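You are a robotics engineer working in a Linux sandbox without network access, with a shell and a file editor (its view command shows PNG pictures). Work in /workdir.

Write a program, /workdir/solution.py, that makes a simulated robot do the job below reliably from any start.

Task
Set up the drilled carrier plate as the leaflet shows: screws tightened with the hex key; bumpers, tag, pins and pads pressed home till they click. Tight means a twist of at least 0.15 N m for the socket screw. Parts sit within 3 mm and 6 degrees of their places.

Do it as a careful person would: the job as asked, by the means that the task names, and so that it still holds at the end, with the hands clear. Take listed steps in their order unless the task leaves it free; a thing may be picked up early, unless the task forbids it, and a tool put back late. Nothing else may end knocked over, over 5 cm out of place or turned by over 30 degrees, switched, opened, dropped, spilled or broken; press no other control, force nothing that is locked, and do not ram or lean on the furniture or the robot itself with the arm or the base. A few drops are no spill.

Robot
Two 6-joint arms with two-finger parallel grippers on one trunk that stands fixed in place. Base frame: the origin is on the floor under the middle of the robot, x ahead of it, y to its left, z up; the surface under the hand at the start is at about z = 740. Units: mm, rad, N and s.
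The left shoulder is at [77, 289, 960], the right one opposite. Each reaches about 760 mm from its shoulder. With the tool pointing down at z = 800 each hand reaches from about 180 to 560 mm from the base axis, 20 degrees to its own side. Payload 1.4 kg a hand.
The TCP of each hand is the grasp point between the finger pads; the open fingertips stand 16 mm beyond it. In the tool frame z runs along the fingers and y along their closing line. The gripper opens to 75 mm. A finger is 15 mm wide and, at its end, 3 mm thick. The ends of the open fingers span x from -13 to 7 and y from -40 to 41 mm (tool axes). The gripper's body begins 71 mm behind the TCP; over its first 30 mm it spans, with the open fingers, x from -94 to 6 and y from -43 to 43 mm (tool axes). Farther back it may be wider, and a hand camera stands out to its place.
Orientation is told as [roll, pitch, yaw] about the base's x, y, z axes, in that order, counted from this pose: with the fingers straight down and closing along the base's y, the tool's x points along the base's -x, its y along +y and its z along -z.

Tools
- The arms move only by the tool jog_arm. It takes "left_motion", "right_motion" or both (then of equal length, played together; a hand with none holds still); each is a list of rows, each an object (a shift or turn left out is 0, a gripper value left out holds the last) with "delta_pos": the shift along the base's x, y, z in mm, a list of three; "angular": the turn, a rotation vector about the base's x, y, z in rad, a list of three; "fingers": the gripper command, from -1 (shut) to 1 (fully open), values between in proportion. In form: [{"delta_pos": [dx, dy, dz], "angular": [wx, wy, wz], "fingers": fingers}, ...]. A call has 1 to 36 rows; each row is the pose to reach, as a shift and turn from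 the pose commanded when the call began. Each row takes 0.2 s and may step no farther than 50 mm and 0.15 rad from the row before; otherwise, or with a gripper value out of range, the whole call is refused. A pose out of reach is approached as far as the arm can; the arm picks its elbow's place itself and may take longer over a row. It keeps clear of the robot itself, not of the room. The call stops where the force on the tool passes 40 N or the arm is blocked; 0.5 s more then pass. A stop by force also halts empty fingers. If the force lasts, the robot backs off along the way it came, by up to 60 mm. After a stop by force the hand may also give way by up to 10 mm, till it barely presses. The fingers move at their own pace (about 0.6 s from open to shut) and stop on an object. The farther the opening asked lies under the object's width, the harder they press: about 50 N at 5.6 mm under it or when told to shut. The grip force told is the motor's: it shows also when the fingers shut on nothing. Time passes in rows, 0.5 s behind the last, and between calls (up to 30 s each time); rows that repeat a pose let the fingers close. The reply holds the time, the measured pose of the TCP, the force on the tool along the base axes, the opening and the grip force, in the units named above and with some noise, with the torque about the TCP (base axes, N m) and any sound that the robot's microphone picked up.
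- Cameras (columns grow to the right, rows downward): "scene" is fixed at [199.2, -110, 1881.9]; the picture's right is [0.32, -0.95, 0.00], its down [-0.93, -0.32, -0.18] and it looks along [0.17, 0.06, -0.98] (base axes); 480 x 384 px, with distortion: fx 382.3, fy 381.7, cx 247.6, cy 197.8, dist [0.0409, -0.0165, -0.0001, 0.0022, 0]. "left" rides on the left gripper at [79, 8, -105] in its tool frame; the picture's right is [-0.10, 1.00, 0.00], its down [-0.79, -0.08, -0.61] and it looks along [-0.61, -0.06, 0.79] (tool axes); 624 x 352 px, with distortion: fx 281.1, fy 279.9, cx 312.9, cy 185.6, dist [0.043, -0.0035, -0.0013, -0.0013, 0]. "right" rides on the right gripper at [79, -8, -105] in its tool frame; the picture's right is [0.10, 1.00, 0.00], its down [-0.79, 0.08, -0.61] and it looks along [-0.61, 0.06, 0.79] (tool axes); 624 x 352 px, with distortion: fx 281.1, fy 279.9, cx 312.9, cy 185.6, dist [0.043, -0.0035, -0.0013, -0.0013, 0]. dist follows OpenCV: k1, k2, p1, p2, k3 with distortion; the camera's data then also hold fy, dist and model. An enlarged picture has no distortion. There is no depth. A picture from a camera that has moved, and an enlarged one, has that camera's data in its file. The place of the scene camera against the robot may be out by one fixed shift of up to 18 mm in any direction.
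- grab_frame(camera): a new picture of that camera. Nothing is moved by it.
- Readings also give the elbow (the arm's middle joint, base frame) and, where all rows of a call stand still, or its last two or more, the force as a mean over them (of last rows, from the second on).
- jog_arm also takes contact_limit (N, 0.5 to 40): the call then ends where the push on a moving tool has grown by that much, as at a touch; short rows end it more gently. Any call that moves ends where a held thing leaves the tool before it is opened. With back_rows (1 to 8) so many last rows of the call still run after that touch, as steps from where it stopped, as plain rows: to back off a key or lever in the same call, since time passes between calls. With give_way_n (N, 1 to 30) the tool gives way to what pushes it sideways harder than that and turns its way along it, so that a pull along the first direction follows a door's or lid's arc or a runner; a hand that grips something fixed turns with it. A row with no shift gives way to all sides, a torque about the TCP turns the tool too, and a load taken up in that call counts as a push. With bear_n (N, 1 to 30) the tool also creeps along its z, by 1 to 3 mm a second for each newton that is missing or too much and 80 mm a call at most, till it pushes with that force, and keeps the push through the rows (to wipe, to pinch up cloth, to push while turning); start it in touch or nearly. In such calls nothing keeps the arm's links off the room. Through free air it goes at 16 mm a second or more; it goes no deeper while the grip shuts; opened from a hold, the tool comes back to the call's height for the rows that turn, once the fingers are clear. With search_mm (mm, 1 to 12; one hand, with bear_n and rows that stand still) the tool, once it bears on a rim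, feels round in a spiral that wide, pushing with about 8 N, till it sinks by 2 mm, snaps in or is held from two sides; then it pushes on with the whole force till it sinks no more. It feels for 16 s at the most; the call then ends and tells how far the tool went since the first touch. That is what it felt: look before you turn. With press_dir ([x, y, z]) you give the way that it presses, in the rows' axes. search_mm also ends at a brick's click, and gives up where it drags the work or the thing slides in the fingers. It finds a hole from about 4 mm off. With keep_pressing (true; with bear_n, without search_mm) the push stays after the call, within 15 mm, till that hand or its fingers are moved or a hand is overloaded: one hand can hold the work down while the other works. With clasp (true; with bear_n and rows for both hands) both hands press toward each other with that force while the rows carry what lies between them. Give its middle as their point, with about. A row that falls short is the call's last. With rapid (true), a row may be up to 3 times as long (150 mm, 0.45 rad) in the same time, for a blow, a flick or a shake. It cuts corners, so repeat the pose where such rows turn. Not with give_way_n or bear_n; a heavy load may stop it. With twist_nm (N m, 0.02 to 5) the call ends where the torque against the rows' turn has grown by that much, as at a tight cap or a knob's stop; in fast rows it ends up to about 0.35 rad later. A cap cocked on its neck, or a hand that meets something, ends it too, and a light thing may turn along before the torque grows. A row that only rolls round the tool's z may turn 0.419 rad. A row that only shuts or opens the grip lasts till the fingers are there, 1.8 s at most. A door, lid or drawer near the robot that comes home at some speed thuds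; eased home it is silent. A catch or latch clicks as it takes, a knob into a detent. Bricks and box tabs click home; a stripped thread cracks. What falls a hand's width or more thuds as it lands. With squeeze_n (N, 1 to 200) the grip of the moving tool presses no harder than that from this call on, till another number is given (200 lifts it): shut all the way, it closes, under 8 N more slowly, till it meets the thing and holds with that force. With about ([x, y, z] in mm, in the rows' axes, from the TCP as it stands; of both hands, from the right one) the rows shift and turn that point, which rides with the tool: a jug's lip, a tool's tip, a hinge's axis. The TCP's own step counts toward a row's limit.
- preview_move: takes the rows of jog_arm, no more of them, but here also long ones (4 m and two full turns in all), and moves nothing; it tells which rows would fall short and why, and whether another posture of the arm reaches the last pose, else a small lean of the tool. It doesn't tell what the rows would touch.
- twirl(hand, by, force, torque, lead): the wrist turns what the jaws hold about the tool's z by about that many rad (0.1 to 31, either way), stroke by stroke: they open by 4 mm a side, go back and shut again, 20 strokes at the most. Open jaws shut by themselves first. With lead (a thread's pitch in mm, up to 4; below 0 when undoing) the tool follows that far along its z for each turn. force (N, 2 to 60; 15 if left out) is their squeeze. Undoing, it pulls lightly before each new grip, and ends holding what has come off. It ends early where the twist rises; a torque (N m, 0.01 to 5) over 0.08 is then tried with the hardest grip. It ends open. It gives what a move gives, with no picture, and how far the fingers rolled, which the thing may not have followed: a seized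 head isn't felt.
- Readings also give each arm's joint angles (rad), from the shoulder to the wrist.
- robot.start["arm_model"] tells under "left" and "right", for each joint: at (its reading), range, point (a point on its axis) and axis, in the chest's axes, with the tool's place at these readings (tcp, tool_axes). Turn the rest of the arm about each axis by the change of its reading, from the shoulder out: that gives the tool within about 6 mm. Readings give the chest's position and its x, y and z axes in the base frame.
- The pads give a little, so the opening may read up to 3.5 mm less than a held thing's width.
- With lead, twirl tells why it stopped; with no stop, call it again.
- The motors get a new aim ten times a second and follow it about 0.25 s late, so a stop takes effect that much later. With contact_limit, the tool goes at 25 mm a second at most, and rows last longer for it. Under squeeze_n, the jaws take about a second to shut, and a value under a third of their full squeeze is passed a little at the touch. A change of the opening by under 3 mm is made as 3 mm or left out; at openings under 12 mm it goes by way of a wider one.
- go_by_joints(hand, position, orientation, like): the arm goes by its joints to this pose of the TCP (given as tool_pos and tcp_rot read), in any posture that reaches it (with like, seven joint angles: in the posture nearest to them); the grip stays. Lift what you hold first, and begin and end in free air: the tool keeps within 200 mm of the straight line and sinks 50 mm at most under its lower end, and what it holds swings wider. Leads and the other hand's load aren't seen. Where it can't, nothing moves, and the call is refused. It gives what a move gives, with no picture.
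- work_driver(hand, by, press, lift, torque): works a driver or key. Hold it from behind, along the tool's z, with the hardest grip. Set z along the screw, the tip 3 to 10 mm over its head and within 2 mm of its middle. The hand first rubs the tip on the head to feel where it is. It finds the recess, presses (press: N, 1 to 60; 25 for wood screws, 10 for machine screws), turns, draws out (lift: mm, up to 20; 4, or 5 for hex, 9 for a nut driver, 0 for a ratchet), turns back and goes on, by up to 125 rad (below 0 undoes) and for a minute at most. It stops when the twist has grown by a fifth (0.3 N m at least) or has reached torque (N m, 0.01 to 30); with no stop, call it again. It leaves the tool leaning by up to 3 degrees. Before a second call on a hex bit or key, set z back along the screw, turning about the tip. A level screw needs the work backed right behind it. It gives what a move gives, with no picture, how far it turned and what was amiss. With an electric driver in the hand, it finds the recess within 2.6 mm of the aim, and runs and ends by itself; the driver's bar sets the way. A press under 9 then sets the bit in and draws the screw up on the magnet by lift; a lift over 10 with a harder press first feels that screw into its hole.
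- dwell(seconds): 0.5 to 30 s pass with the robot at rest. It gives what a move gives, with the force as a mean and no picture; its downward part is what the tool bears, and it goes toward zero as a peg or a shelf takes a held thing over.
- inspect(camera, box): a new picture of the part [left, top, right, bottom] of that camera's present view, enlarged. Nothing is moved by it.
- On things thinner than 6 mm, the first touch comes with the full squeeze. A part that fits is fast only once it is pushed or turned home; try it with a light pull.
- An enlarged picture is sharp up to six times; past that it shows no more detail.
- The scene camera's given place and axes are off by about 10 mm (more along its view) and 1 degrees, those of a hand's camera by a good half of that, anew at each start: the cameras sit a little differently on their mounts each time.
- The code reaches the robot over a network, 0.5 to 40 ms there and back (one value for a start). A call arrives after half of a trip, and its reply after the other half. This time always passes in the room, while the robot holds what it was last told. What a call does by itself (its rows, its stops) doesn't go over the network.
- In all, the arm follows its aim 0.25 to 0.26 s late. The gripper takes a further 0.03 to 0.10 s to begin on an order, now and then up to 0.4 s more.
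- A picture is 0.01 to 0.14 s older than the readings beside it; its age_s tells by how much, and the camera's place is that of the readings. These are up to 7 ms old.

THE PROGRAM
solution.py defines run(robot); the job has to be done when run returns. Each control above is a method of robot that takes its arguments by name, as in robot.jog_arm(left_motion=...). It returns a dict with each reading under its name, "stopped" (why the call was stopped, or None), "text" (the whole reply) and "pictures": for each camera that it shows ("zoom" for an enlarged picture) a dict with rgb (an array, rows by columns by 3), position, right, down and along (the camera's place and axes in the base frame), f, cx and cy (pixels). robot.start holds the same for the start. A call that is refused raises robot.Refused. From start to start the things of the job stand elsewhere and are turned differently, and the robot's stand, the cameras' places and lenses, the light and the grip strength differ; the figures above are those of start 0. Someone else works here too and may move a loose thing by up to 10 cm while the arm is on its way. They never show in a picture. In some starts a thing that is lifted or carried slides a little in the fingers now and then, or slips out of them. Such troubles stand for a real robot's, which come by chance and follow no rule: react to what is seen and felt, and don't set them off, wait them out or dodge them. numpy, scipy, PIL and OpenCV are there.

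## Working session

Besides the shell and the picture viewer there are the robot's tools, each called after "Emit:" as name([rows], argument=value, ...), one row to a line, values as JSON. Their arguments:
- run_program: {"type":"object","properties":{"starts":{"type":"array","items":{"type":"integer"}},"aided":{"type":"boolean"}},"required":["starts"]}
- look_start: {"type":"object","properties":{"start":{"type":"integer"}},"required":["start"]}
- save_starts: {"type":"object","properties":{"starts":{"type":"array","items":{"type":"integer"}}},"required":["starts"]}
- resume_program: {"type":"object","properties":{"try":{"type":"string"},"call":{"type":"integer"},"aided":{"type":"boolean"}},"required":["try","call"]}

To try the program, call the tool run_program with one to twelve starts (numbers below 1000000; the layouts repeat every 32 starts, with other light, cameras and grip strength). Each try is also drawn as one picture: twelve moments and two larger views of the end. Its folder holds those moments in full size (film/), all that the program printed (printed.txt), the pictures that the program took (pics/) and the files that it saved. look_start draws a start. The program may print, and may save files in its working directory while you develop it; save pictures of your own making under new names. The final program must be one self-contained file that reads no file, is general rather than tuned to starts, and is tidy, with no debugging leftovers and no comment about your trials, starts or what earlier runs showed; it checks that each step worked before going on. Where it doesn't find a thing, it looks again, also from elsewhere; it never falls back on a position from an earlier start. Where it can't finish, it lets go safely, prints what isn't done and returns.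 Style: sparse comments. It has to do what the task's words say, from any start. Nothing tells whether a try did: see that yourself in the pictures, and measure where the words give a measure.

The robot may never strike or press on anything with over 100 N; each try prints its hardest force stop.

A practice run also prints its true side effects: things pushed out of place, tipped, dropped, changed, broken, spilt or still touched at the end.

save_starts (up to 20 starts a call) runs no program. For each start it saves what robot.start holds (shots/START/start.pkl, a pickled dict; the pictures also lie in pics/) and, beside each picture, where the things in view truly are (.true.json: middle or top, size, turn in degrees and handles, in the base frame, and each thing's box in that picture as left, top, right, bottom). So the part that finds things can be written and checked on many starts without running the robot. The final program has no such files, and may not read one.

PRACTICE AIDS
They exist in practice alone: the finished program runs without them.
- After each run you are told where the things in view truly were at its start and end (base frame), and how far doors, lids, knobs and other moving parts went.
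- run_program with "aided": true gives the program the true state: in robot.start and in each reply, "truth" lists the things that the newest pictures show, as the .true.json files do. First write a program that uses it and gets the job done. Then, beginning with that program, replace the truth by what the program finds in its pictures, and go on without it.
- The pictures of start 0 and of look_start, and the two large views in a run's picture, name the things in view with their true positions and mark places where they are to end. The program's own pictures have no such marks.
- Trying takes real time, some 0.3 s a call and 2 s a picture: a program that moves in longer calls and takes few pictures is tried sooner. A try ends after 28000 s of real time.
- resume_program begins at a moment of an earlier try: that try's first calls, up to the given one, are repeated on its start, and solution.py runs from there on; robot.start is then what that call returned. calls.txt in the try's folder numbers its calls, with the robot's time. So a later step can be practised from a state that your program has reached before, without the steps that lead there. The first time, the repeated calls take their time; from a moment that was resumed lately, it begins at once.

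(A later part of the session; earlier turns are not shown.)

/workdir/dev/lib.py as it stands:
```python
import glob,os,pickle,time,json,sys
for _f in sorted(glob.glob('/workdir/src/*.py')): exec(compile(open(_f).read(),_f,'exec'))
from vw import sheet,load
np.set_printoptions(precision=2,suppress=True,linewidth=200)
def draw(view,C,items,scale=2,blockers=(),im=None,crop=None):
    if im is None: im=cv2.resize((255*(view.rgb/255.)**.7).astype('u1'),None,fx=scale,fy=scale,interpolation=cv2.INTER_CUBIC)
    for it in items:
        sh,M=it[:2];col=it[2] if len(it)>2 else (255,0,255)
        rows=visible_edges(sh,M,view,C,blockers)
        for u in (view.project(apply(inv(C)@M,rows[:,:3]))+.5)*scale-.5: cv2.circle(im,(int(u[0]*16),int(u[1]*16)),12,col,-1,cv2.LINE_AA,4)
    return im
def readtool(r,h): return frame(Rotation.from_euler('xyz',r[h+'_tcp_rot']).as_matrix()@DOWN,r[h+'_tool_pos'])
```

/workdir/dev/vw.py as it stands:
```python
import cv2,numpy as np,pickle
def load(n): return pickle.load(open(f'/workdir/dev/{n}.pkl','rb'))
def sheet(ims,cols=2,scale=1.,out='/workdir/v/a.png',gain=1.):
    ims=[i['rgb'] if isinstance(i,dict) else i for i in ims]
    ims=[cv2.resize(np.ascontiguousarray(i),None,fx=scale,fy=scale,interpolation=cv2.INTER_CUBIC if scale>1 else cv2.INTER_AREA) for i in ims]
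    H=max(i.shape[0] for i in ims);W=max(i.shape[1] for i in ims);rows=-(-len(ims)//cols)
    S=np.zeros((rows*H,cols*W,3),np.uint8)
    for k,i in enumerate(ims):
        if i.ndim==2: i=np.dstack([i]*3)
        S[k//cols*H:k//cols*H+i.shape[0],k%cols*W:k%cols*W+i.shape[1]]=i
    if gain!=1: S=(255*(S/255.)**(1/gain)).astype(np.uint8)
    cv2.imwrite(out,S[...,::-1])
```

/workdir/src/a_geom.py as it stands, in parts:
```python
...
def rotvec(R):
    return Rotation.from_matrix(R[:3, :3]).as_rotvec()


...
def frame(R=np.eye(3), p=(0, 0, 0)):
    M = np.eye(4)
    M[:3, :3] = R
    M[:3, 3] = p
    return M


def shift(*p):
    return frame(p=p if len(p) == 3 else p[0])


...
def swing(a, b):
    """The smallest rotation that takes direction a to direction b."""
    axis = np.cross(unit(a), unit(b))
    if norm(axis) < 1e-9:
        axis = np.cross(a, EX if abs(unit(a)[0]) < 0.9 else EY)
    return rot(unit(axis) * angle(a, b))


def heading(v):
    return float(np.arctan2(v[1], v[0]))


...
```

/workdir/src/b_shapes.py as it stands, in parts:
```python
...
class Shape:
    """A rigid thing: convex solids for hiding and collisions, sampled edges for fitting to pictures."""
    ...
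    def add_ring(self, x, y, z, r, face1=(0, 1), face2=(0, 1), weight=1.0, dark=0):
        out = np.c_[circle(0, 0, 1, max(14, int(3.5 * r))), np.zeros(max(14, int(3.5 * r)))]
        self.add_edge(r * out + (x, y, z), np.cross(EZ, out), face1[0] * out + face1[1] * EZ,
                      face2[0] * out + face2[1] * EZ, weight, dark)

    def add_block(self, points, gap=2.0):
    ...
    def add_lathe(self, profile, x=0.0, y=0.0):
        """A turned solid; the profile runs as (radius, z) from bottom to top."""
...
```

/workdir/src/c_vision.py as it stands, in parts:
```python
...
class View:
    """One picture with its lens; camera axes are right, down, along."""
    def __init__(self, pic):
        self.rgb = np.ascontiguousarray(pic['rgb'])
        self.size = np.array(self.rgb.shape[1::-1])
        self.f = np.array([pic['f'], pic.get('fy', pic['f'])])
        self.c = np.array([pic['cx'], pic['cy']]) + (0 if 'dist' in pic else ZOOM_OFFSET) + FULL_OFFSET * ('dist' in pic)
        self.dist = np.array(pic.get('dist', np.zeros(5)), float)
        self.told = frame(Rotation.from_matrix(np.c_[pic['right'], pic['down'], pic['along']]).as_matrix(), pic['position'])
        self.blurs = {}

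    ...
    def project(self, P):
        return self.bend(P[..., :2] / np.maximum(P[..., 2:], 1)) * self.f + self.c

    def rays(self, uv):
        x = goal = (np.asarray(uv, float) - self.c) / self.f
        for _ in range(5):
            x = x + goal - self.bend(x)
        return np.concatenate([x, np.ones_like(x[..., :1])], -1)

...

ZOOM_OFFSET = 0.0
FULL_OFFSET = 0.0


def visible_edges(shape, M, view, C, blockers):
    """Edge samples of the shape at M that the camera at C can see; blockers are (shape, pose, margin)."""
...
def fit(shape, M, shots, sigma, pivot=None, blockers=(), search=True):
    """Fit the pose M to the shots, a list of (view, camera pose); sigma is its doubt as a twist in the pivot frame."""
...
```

View /workdir/v/a.png

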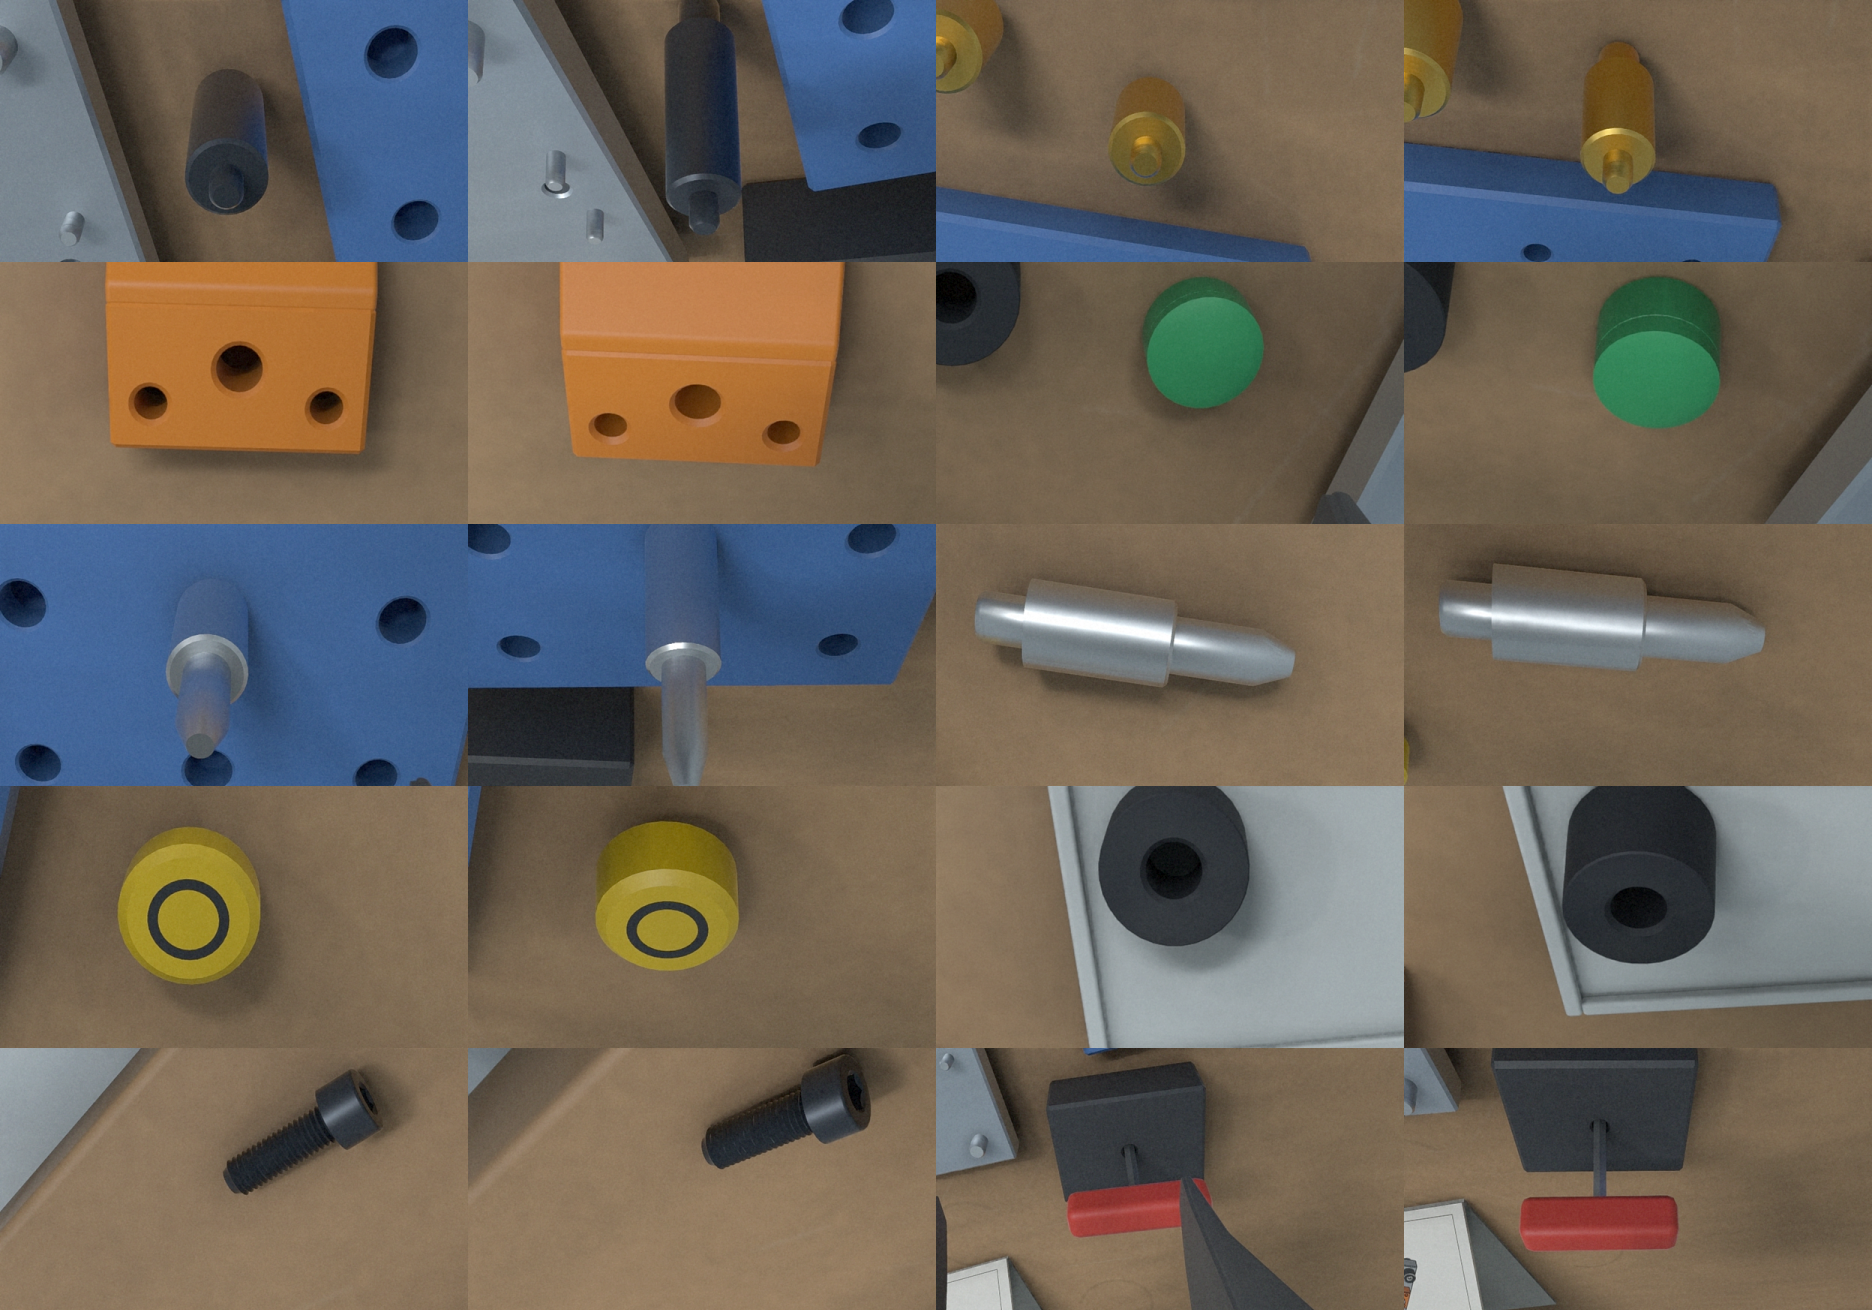

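View /workdir/v/b.png

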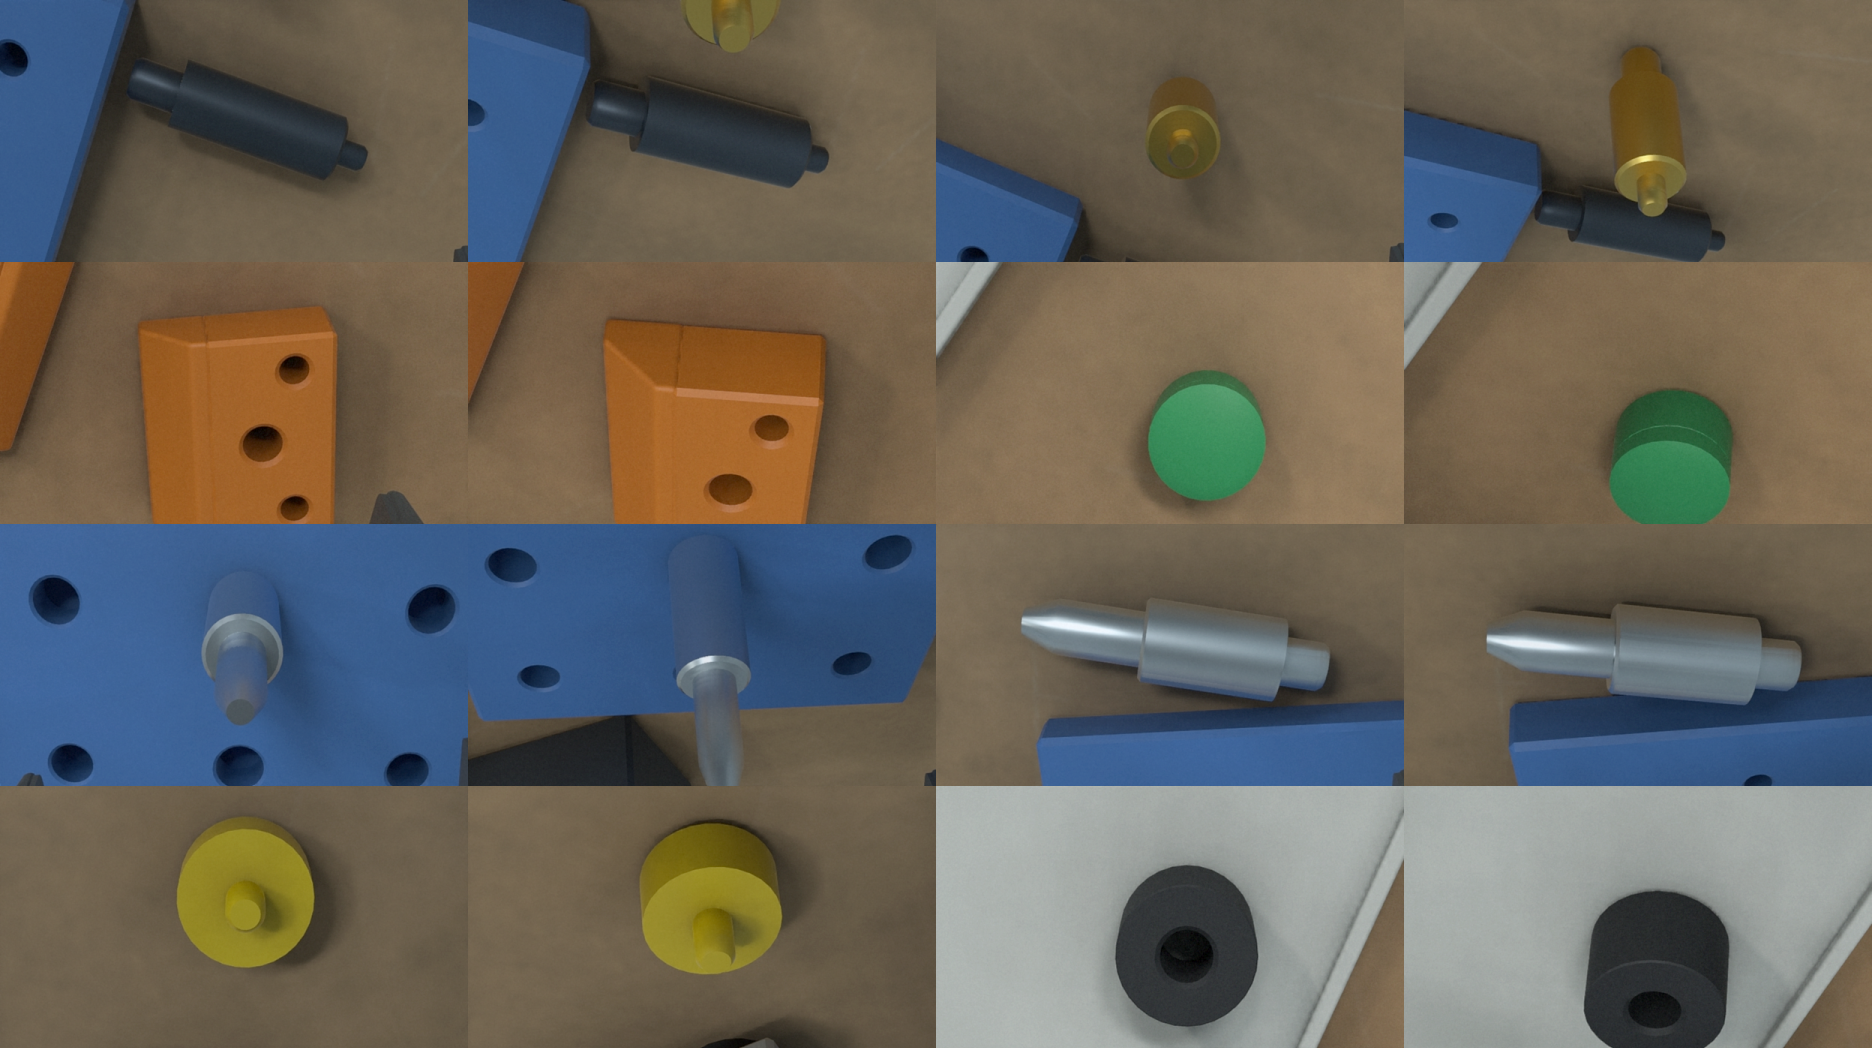

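```bash
cd /workdir/dev; cat > t4.py <<'E'
from lib import *
L=load('ex3_0')+load('ex3_30')
for i in range(0,len(L),4):
    a,b=View(L[i]),View(L[i+1])
    uv=np.stack(np.meshgrid(np.arange(624),np.arange(352)),-1).astype(float)
    r=b.rays(uv)@(inv(a.told)@b.told)[:3,:3].T
    m=a.project(r*100).astype(np.float32)
    w=cv2.remap(a.rgb.astype(np.float32),m,None,cv2.INTER_CUBIC).mean(2)
    k=b.f[0]/a.f[0]
    z=cv2.GaussianBlur(b.rgb.astype(np.float32).mean(2),(0,0),k*.6)
    W=np.eye(2,3,dtype=np.float32)
    try:
        cc,W=cv2.findTransformECC(z,w,W,cv2.MOTION_TRANSLATION)
        print(L[i]['tag'],round(k,2),W[:,2],W[:,2]/k,round(cc,3),b.c,np.degrees(rotvec(inv(a.told)@b.told)),(b.told-a.told)[:3,3])
    except Exception as e: print('x')
E
python t4.py
```

```text
tall rest post 3.91 [-1.14 -0.27] [-0.29 -0.07] 0.987 [299.6 450. ] [-0.02  0.02 -0.02] [ 0.2  0.1 -0.2]
short rest post 3.92 [-0.97 -0.86] [-0.25 -0.22] 0.965 [303.3 481.3] [ 0.01 -0.01 -0.  ] [0. 0. 0.]
end guide 5.59 [-1.77 -1.03] [-0.32 -0.18] 0.983 [322.1 629.8] [-0.01 -0.   -0.  ] [0. 0. 0.]
rest pad 5.56 [-2.39 -1.49] [-0.43 -0.27] 0.979 [ 73.4 497.7] [-0.  0. -0.] [0. 0. 0.]
thin locating pin 3.91 [-1.45 -1.38] [-0.37 -0.35] 0.961 [307.4 432.8] [-0.02 -0.    0.  ] [ 0.   0.1 -0.1]
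thick locating pin 3.92 [-1.34 -1.59] [-0.34 -0.41] 0.991 [303.5 512.5] [-0.02  0.   -0.  ] [ 0.   0.1 -0.1]
round data tag 5.59 [-2.88 -5.56] [-0.51 -0.99] 0.975 [305.6 663.3] [-0.11  0.02  0.01] [0.  0.  0.3]
corner bumper 5.59 [-2.38  0.58] [-0.43  0.1 ] 0.994 [333.2 624.2] [0.07 0.01 0.04] [ 0.1  0.  -0.2]
screw 5.59 [-1.46 -1.72] [-0.26 -0.31] 0.983 [327.7 632.6] [ 0.    0.01 -0.  ] [0. 0. 0.]
key 2.25 [-0.82 -2.02] [-0.37 -0.9 ] 0.995 [189.  225.1] [-0.12  0.01  0.02] [0.2 0.2 0.1]
tall rest post 3.92 [-1.56 -1.48] [-0.4  -0.38] 0.989 [303.5 493.2] [-0.02 -0.   -0.  ] [0.1 0.  0. ]
short rest post 3.92 [-2.02  0.11] [-0.51  0.03] 0.974 [303.5 489.5] [0.03 0.02 0.01] [ 0.  -0.1  0.1]
end guide 5.55 [-1.87 -0.56] [-0.34 -0.1 ] 0.969 [112.1 419.7] [-0.01 -0.   -0.  ] [0. 0. 0.]
rest pad 5.59 [-1.76  1.41] [-0.32  0.25] 0.987 [322.1 615.9] [ 0.03  0.03 -0.03] [ 0.1 -0.1 -0.1]
thin locating pin 3.91 [-1.15 -1.13] [-0.29 -0.29] 0.979 [315.  446.1] [-0.03  0.01 -0.01] [0. 0. 0.]
thick locating pin 3.92 [-1.19 -1.31] [-0.3  -0.34] 0.99 [307.4 493. ] [-0.01  0.01  0.01] [0. 0. 0.]
round data tag 5.59 [-1.31 -1.2 ] [-0.23 -0.22] 0.964 [305.4 640.9] [-0.01 -0.01 -0.  ] [0. 0. 0.]
corner bumper 5.59 [ 0.67 -0.95] [ 0.12 -0.17] 0.997 [310.9 632.6] [ 0.04 -0.11  0.09] [0.  0.2 0.2]
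```

```bash
cd /workdir; python - <<'E'
s=open('src/c_vision.py').read()
s=s.replace(" + (0 if 'dist' in pic else ZOOM_OFFSET) + FULL_OFFSET * ('dist' in pic)"," - 0.5")
s=s.replace('''ZOOM_OFFSET = 0.0
FULL_OFFSET = 0.0


''','')
open('src/c_vision.py','w').write(s)
E
cd dev; cat > t5.py <<'E'
from lib import *
L0,L1=load('ex3_0'),load('ex3_30')
def post(h,a=15,t=8,rs=6,rt=4,c=1,ct=.7,cs=1): return Shape().add_lathe([(rs-cs,0),(rs,cs),(rs,a),(10,a),(10,h-t-c),(10-c,h-t),(rt,h-t),(rt,h-ct),(rt-ct,h)])
def pin(r,rs,rn,a=15,b=55,tp=10,re=4,c=1,cs=1): return Shape().add_lathe([(rs-cs,0),(rs,cs),(rs,a),(r,a),(r,b-c),(r-c,b),(rn,b),(rn,90-tp),(re,90)])
def tag(a=11,rs=4,c=2,cz=2,r1=7.5,r2=6,cs=.8):
    s=Shape().add_lathe([(rs-cs,0),(rs,cs),(rs,a),(14,a),(14,23-cz),(14-c,23)]);s.add_ring(0,0,23,r1,dark=1);s.add_ring(0,0,23,r2,dark=-1);return s
def screw(l=25,r=4,c=.8): return Shape().add_lathe([(r-1,0),(r,1),(r,l),(6.5,l),(6.5,l+8-c),(6.5-c,l+8)])
def bump(h=18,r=5,r2=6):
    s=Shape().add_lathe([(14,0),(14,h)]);s.add_ring(0,0,h,r2,weight=.5);s.add_ring(0,0,h-1,r,dark=1);return s
def pad(h=15): return Shape().add_lathe([(12,0),(12,h)])
def guide(x0=-21,xs=-8,h=18,z0=3,xh=7.,xd=14,yd=17,rh=5.5,rd=4):
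    s=Shape().add_block([(x,y,z) for y in(-25,25) for x,z in((x0,0),(21,0),(21,h),(xs,h),(x0,z0))])
    s.add_ring(xh,0,h,rh);s.add_ring(xd,yd,h,rd);s.add_ring(xd,-yd,h,rd);return s
def place(view,px,z,axis=None,mid=0,yaw=0):
    C=view.told;d=C[:3,:3]@view.rays(px);p=C[:3,3]+d*(z-C[2,3])/d[2]
    R=rz(yaw)
    if axis is not None:
        d=C[:3,:3]@view.rays(axis);q=C[:3,3]+d*(z-C[2,3])/d[2];R=swing(EZ,q-p)
    return frame(R,p)@shift(0,0,-mid)
def sp(i,x,y): # pixel in the 4-col sheet to picture pixel
    k=i//2;return np.array([(x-k%4*468)/.75,(y-k//4*262)/.75])
def job(L,i,xy,z,mid,ax=None,yaw=0):
    v=View(L[i]);return [v,place(v,sp(i,*xy),z,None if ax is None else sp(i,*ax),mid,yaw)]
J={
'tall':(lambda **k:post(73,**k),dict(a=15,t=8,rs=6,rt=4,c=1,ct=.7,cs=1),[job(L0,1,(226,178),805,65),job(L0,3,(704,196),805,65),job(L1,1,(262,120),750,40,(360,157)),job(L1,3,(722,133),750,40,(822,158))]),
'short':(lambda **k:post(53,**k),dict(a=15,t=8,rs=6,rt=4,c=1,ct=.7,cs=1),[job(L0,5,(1147,148),785,45),job(L0,7,(1618,157),785,45),job(L1,5,(1183,141),785,45),job(L1,7,(1650,180),785,45)]),
'thick':(lambda **k:pin(12,**k),dict(rs=7,rn=8,a=15,b=55,tp=10,re=4,c=1,cs=1),[job(L0,21,(1098,632),752,35,(1290,663)),job(L0,23,(1568,616),752,35,(1760,637)),job(L1,21,(1213,650),752,35,(1025,624)),job(L1,23,(1686,654),752,35,(1490,640))]),
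'thin':(lambda **k:pin(10,**k),dict(rs=5,rn=6,a=15,b=55,tp=10,re=3,c=1,cs=1),[job(L0,17,(207,670),802,55),job(L0,19,(683,663),802,55),job(L1,17,(242,651),802,55),job(L1,19,(713,676),802,55)]),
'tag':(tag,dict(a=11,rs=4,c=2,cz=2,r1=7.5,r2=6,cs=.8),[job(L0,25,(188,920),763,23),job(L0,27,(667,930),763,23),job(L1,25,(245,898),752,11),job(L1,27,(711,920),752,11)]),
'screw':(screw,dict(l=25,r=4,c=.8),[job(L0,33,(280,1148),745,13,(350,1108)),job(L0,35,(760,1130),745,13,(836,1102))]),
'bump':(bump,dict(h=18,r=5,r2=6),[job(L0,29,(1174,872),766,18),job(L0,31,(1638,908),766,18),job(L1,29,(1186,956),766,18),job(L1,31,(1655,1012),766,18)]),
'pad':(pad,dict(h=15),[job(L0,13,(1204,352),755,15),job(L0,15,(1657,379),755,15),job(L1,13,(1207,442),755,15),job(L1,15,(1670,484),755,15)]),
'guide':(guide,dict(x0=-21,xs=-8,h=18,z0=3,xh=7.,xd=14,yd=17,rh=5.5,rd=4),[job(L0,9,(239,366),758,18),job(L0,11,(698,402),758,18),job(L1,9,(263,443),758,18),job(L1,11,(730,489),758,18)]),
}
for j in J['tag'][2][2:]: j[1]=j[1]@shift(0,0,11)@frame(rx(np.pi))@shift(0,0,-11)
for j,d in zip(J['guide'][2],(1,1,0,0)):
    C=j[0].told;u=C[:3,d]*[1,1,0];j[1]=j[1]@frame(rz(heading(u)))@shift(-7,0,0)
ims=[]
for name in sys.argv[1:]:
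    mk,par,jobs=J[name]
    def ev(par,sig,search,upd=False):
        s=mk(**par);t=0
        for j in jobs:
            f=fit(s,j[1],[(j[0],j[0].told)],sig,pivot=j[1]@shift(s.middle),search=search);t+=f.score
            if upd:j[1]=f.pose
        return t/len(jobs)
    rz_=.15 if name=='guide' else .001
    for _ in range(2): best=ev(par,[3,3,3,.06,.06,rz_],True,True)
    for st in (1,1,.5,.25):
        for k in par:
            for sg in(1,-1):
                while 1:
                    q=dict(par);q[k]+=sg*st*(.4 if k[0] in'cr' else 1)
                    if q[k]*par[k]<=0:break
                    e=ev(q,[1,1,1,.02,.02,rz_/5],False)
                    if e>best+.001: best,par=e,q
                    else: break
        best=ev(par,[2,2,2,.03,.03,rz_/3],False,True)
    print(name,round(best,2),{k:round(v,2) for k,v in par.items()})
    ims+=[draw(j[0],j[0].told,[(mk(**par),j[1])],1) for j in jobs]
    ims+=[ims[-1]*0]*(-len(ims)%4)
sheet(ims,4,.75)
E
time python t5.py tall short thick thin tag
```

```text
tall 0.66 {'a': 13.25, 't': 8, 'rs': 5.9, 'rt': 4, 'c': 1, 'ct': 0.1, 'cs': 1}
short 0.68 {'a': 14.75, 't': 8, 'rs': 5.7, 'rt': 4, 'c': 1, 'ct': 0.1, 'cs': 0.6}
thick 0.79 {'rs': 7, 'rn': 7.9, 'a': 14, 'b': 55, 'tp': 10, 're': 3.6, 'c': 1, 'cs': 1.2}
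thin 0.67 {'rs': 4.1, 'rn': 5.9, 'a': 14, 'b': 55, 'tp': 10, 're': 3, 'c': 1, 'cs': 1}
tag 0.87 {'a': 10, 'rs': 4, 'c': 2, 'cz': 2, 'r1': 8.0, 'r2': 5.9, 'cs': 1.0}
real	0m12.111s
user	0m11.901s
sys	0m0.361s
```

View /workdir/v/a.png

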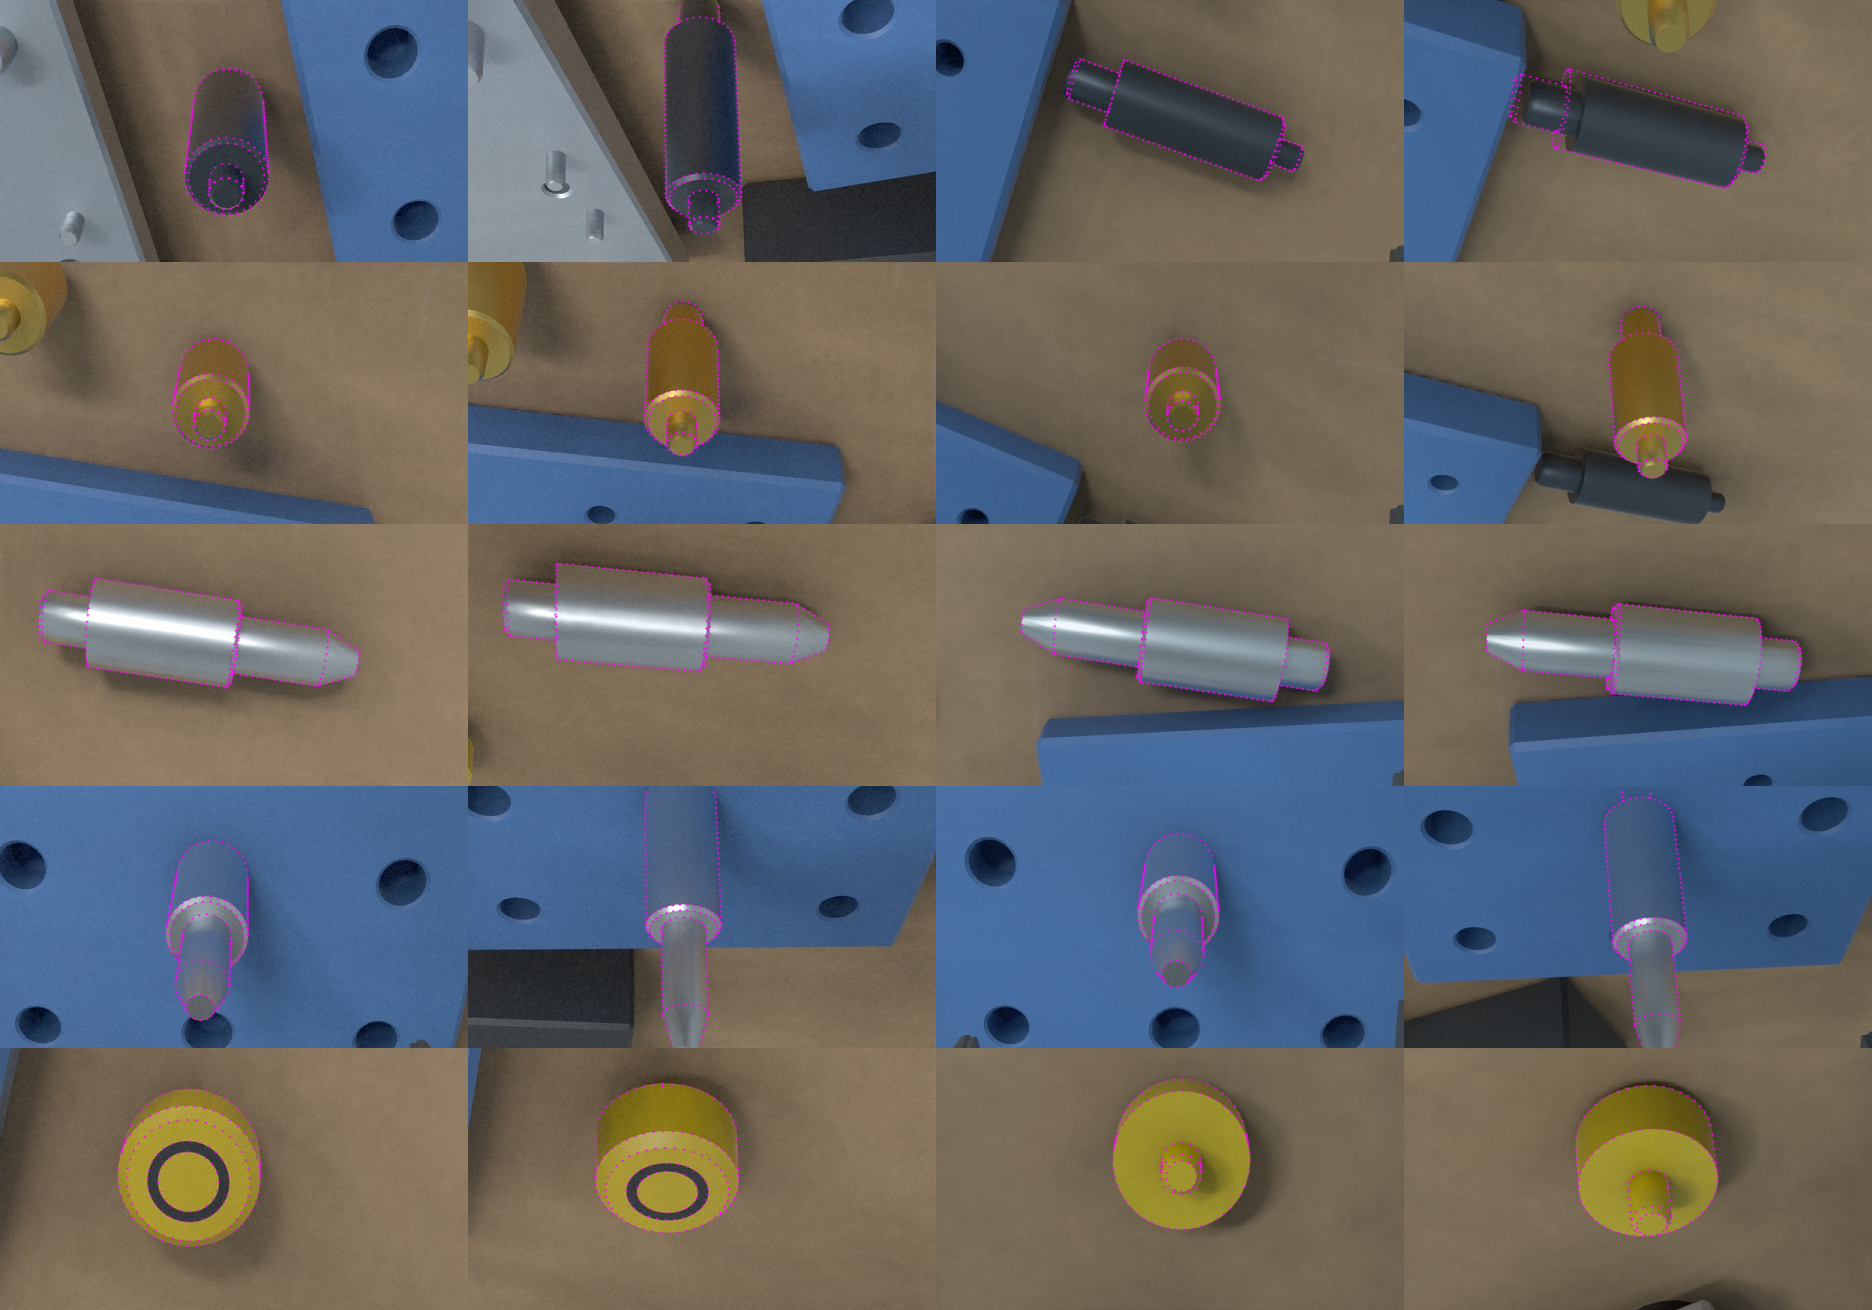

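```bash
cd /workdir/dev; time python t5.py screw bump pad guide
```

```text
screw 0.67 {'l': 24.75, 'r': 3.8, 'c': 0.6}
bump 0.85 {'h': 17.5, 'r': 5.1, 'r2': 6.2}
pad 0.85 {'h': 13.5}
guide 0.75 {'x0': -21, 'xs': -9, 'h': 18, 'z0': 5, 'xh': 5.75, 'xd': 13.5, 'yd': 17, 'rh': 4.4, 'rd': 4}
real	0m5.302s
user	0m5.193s
sys	0m0.270s
```

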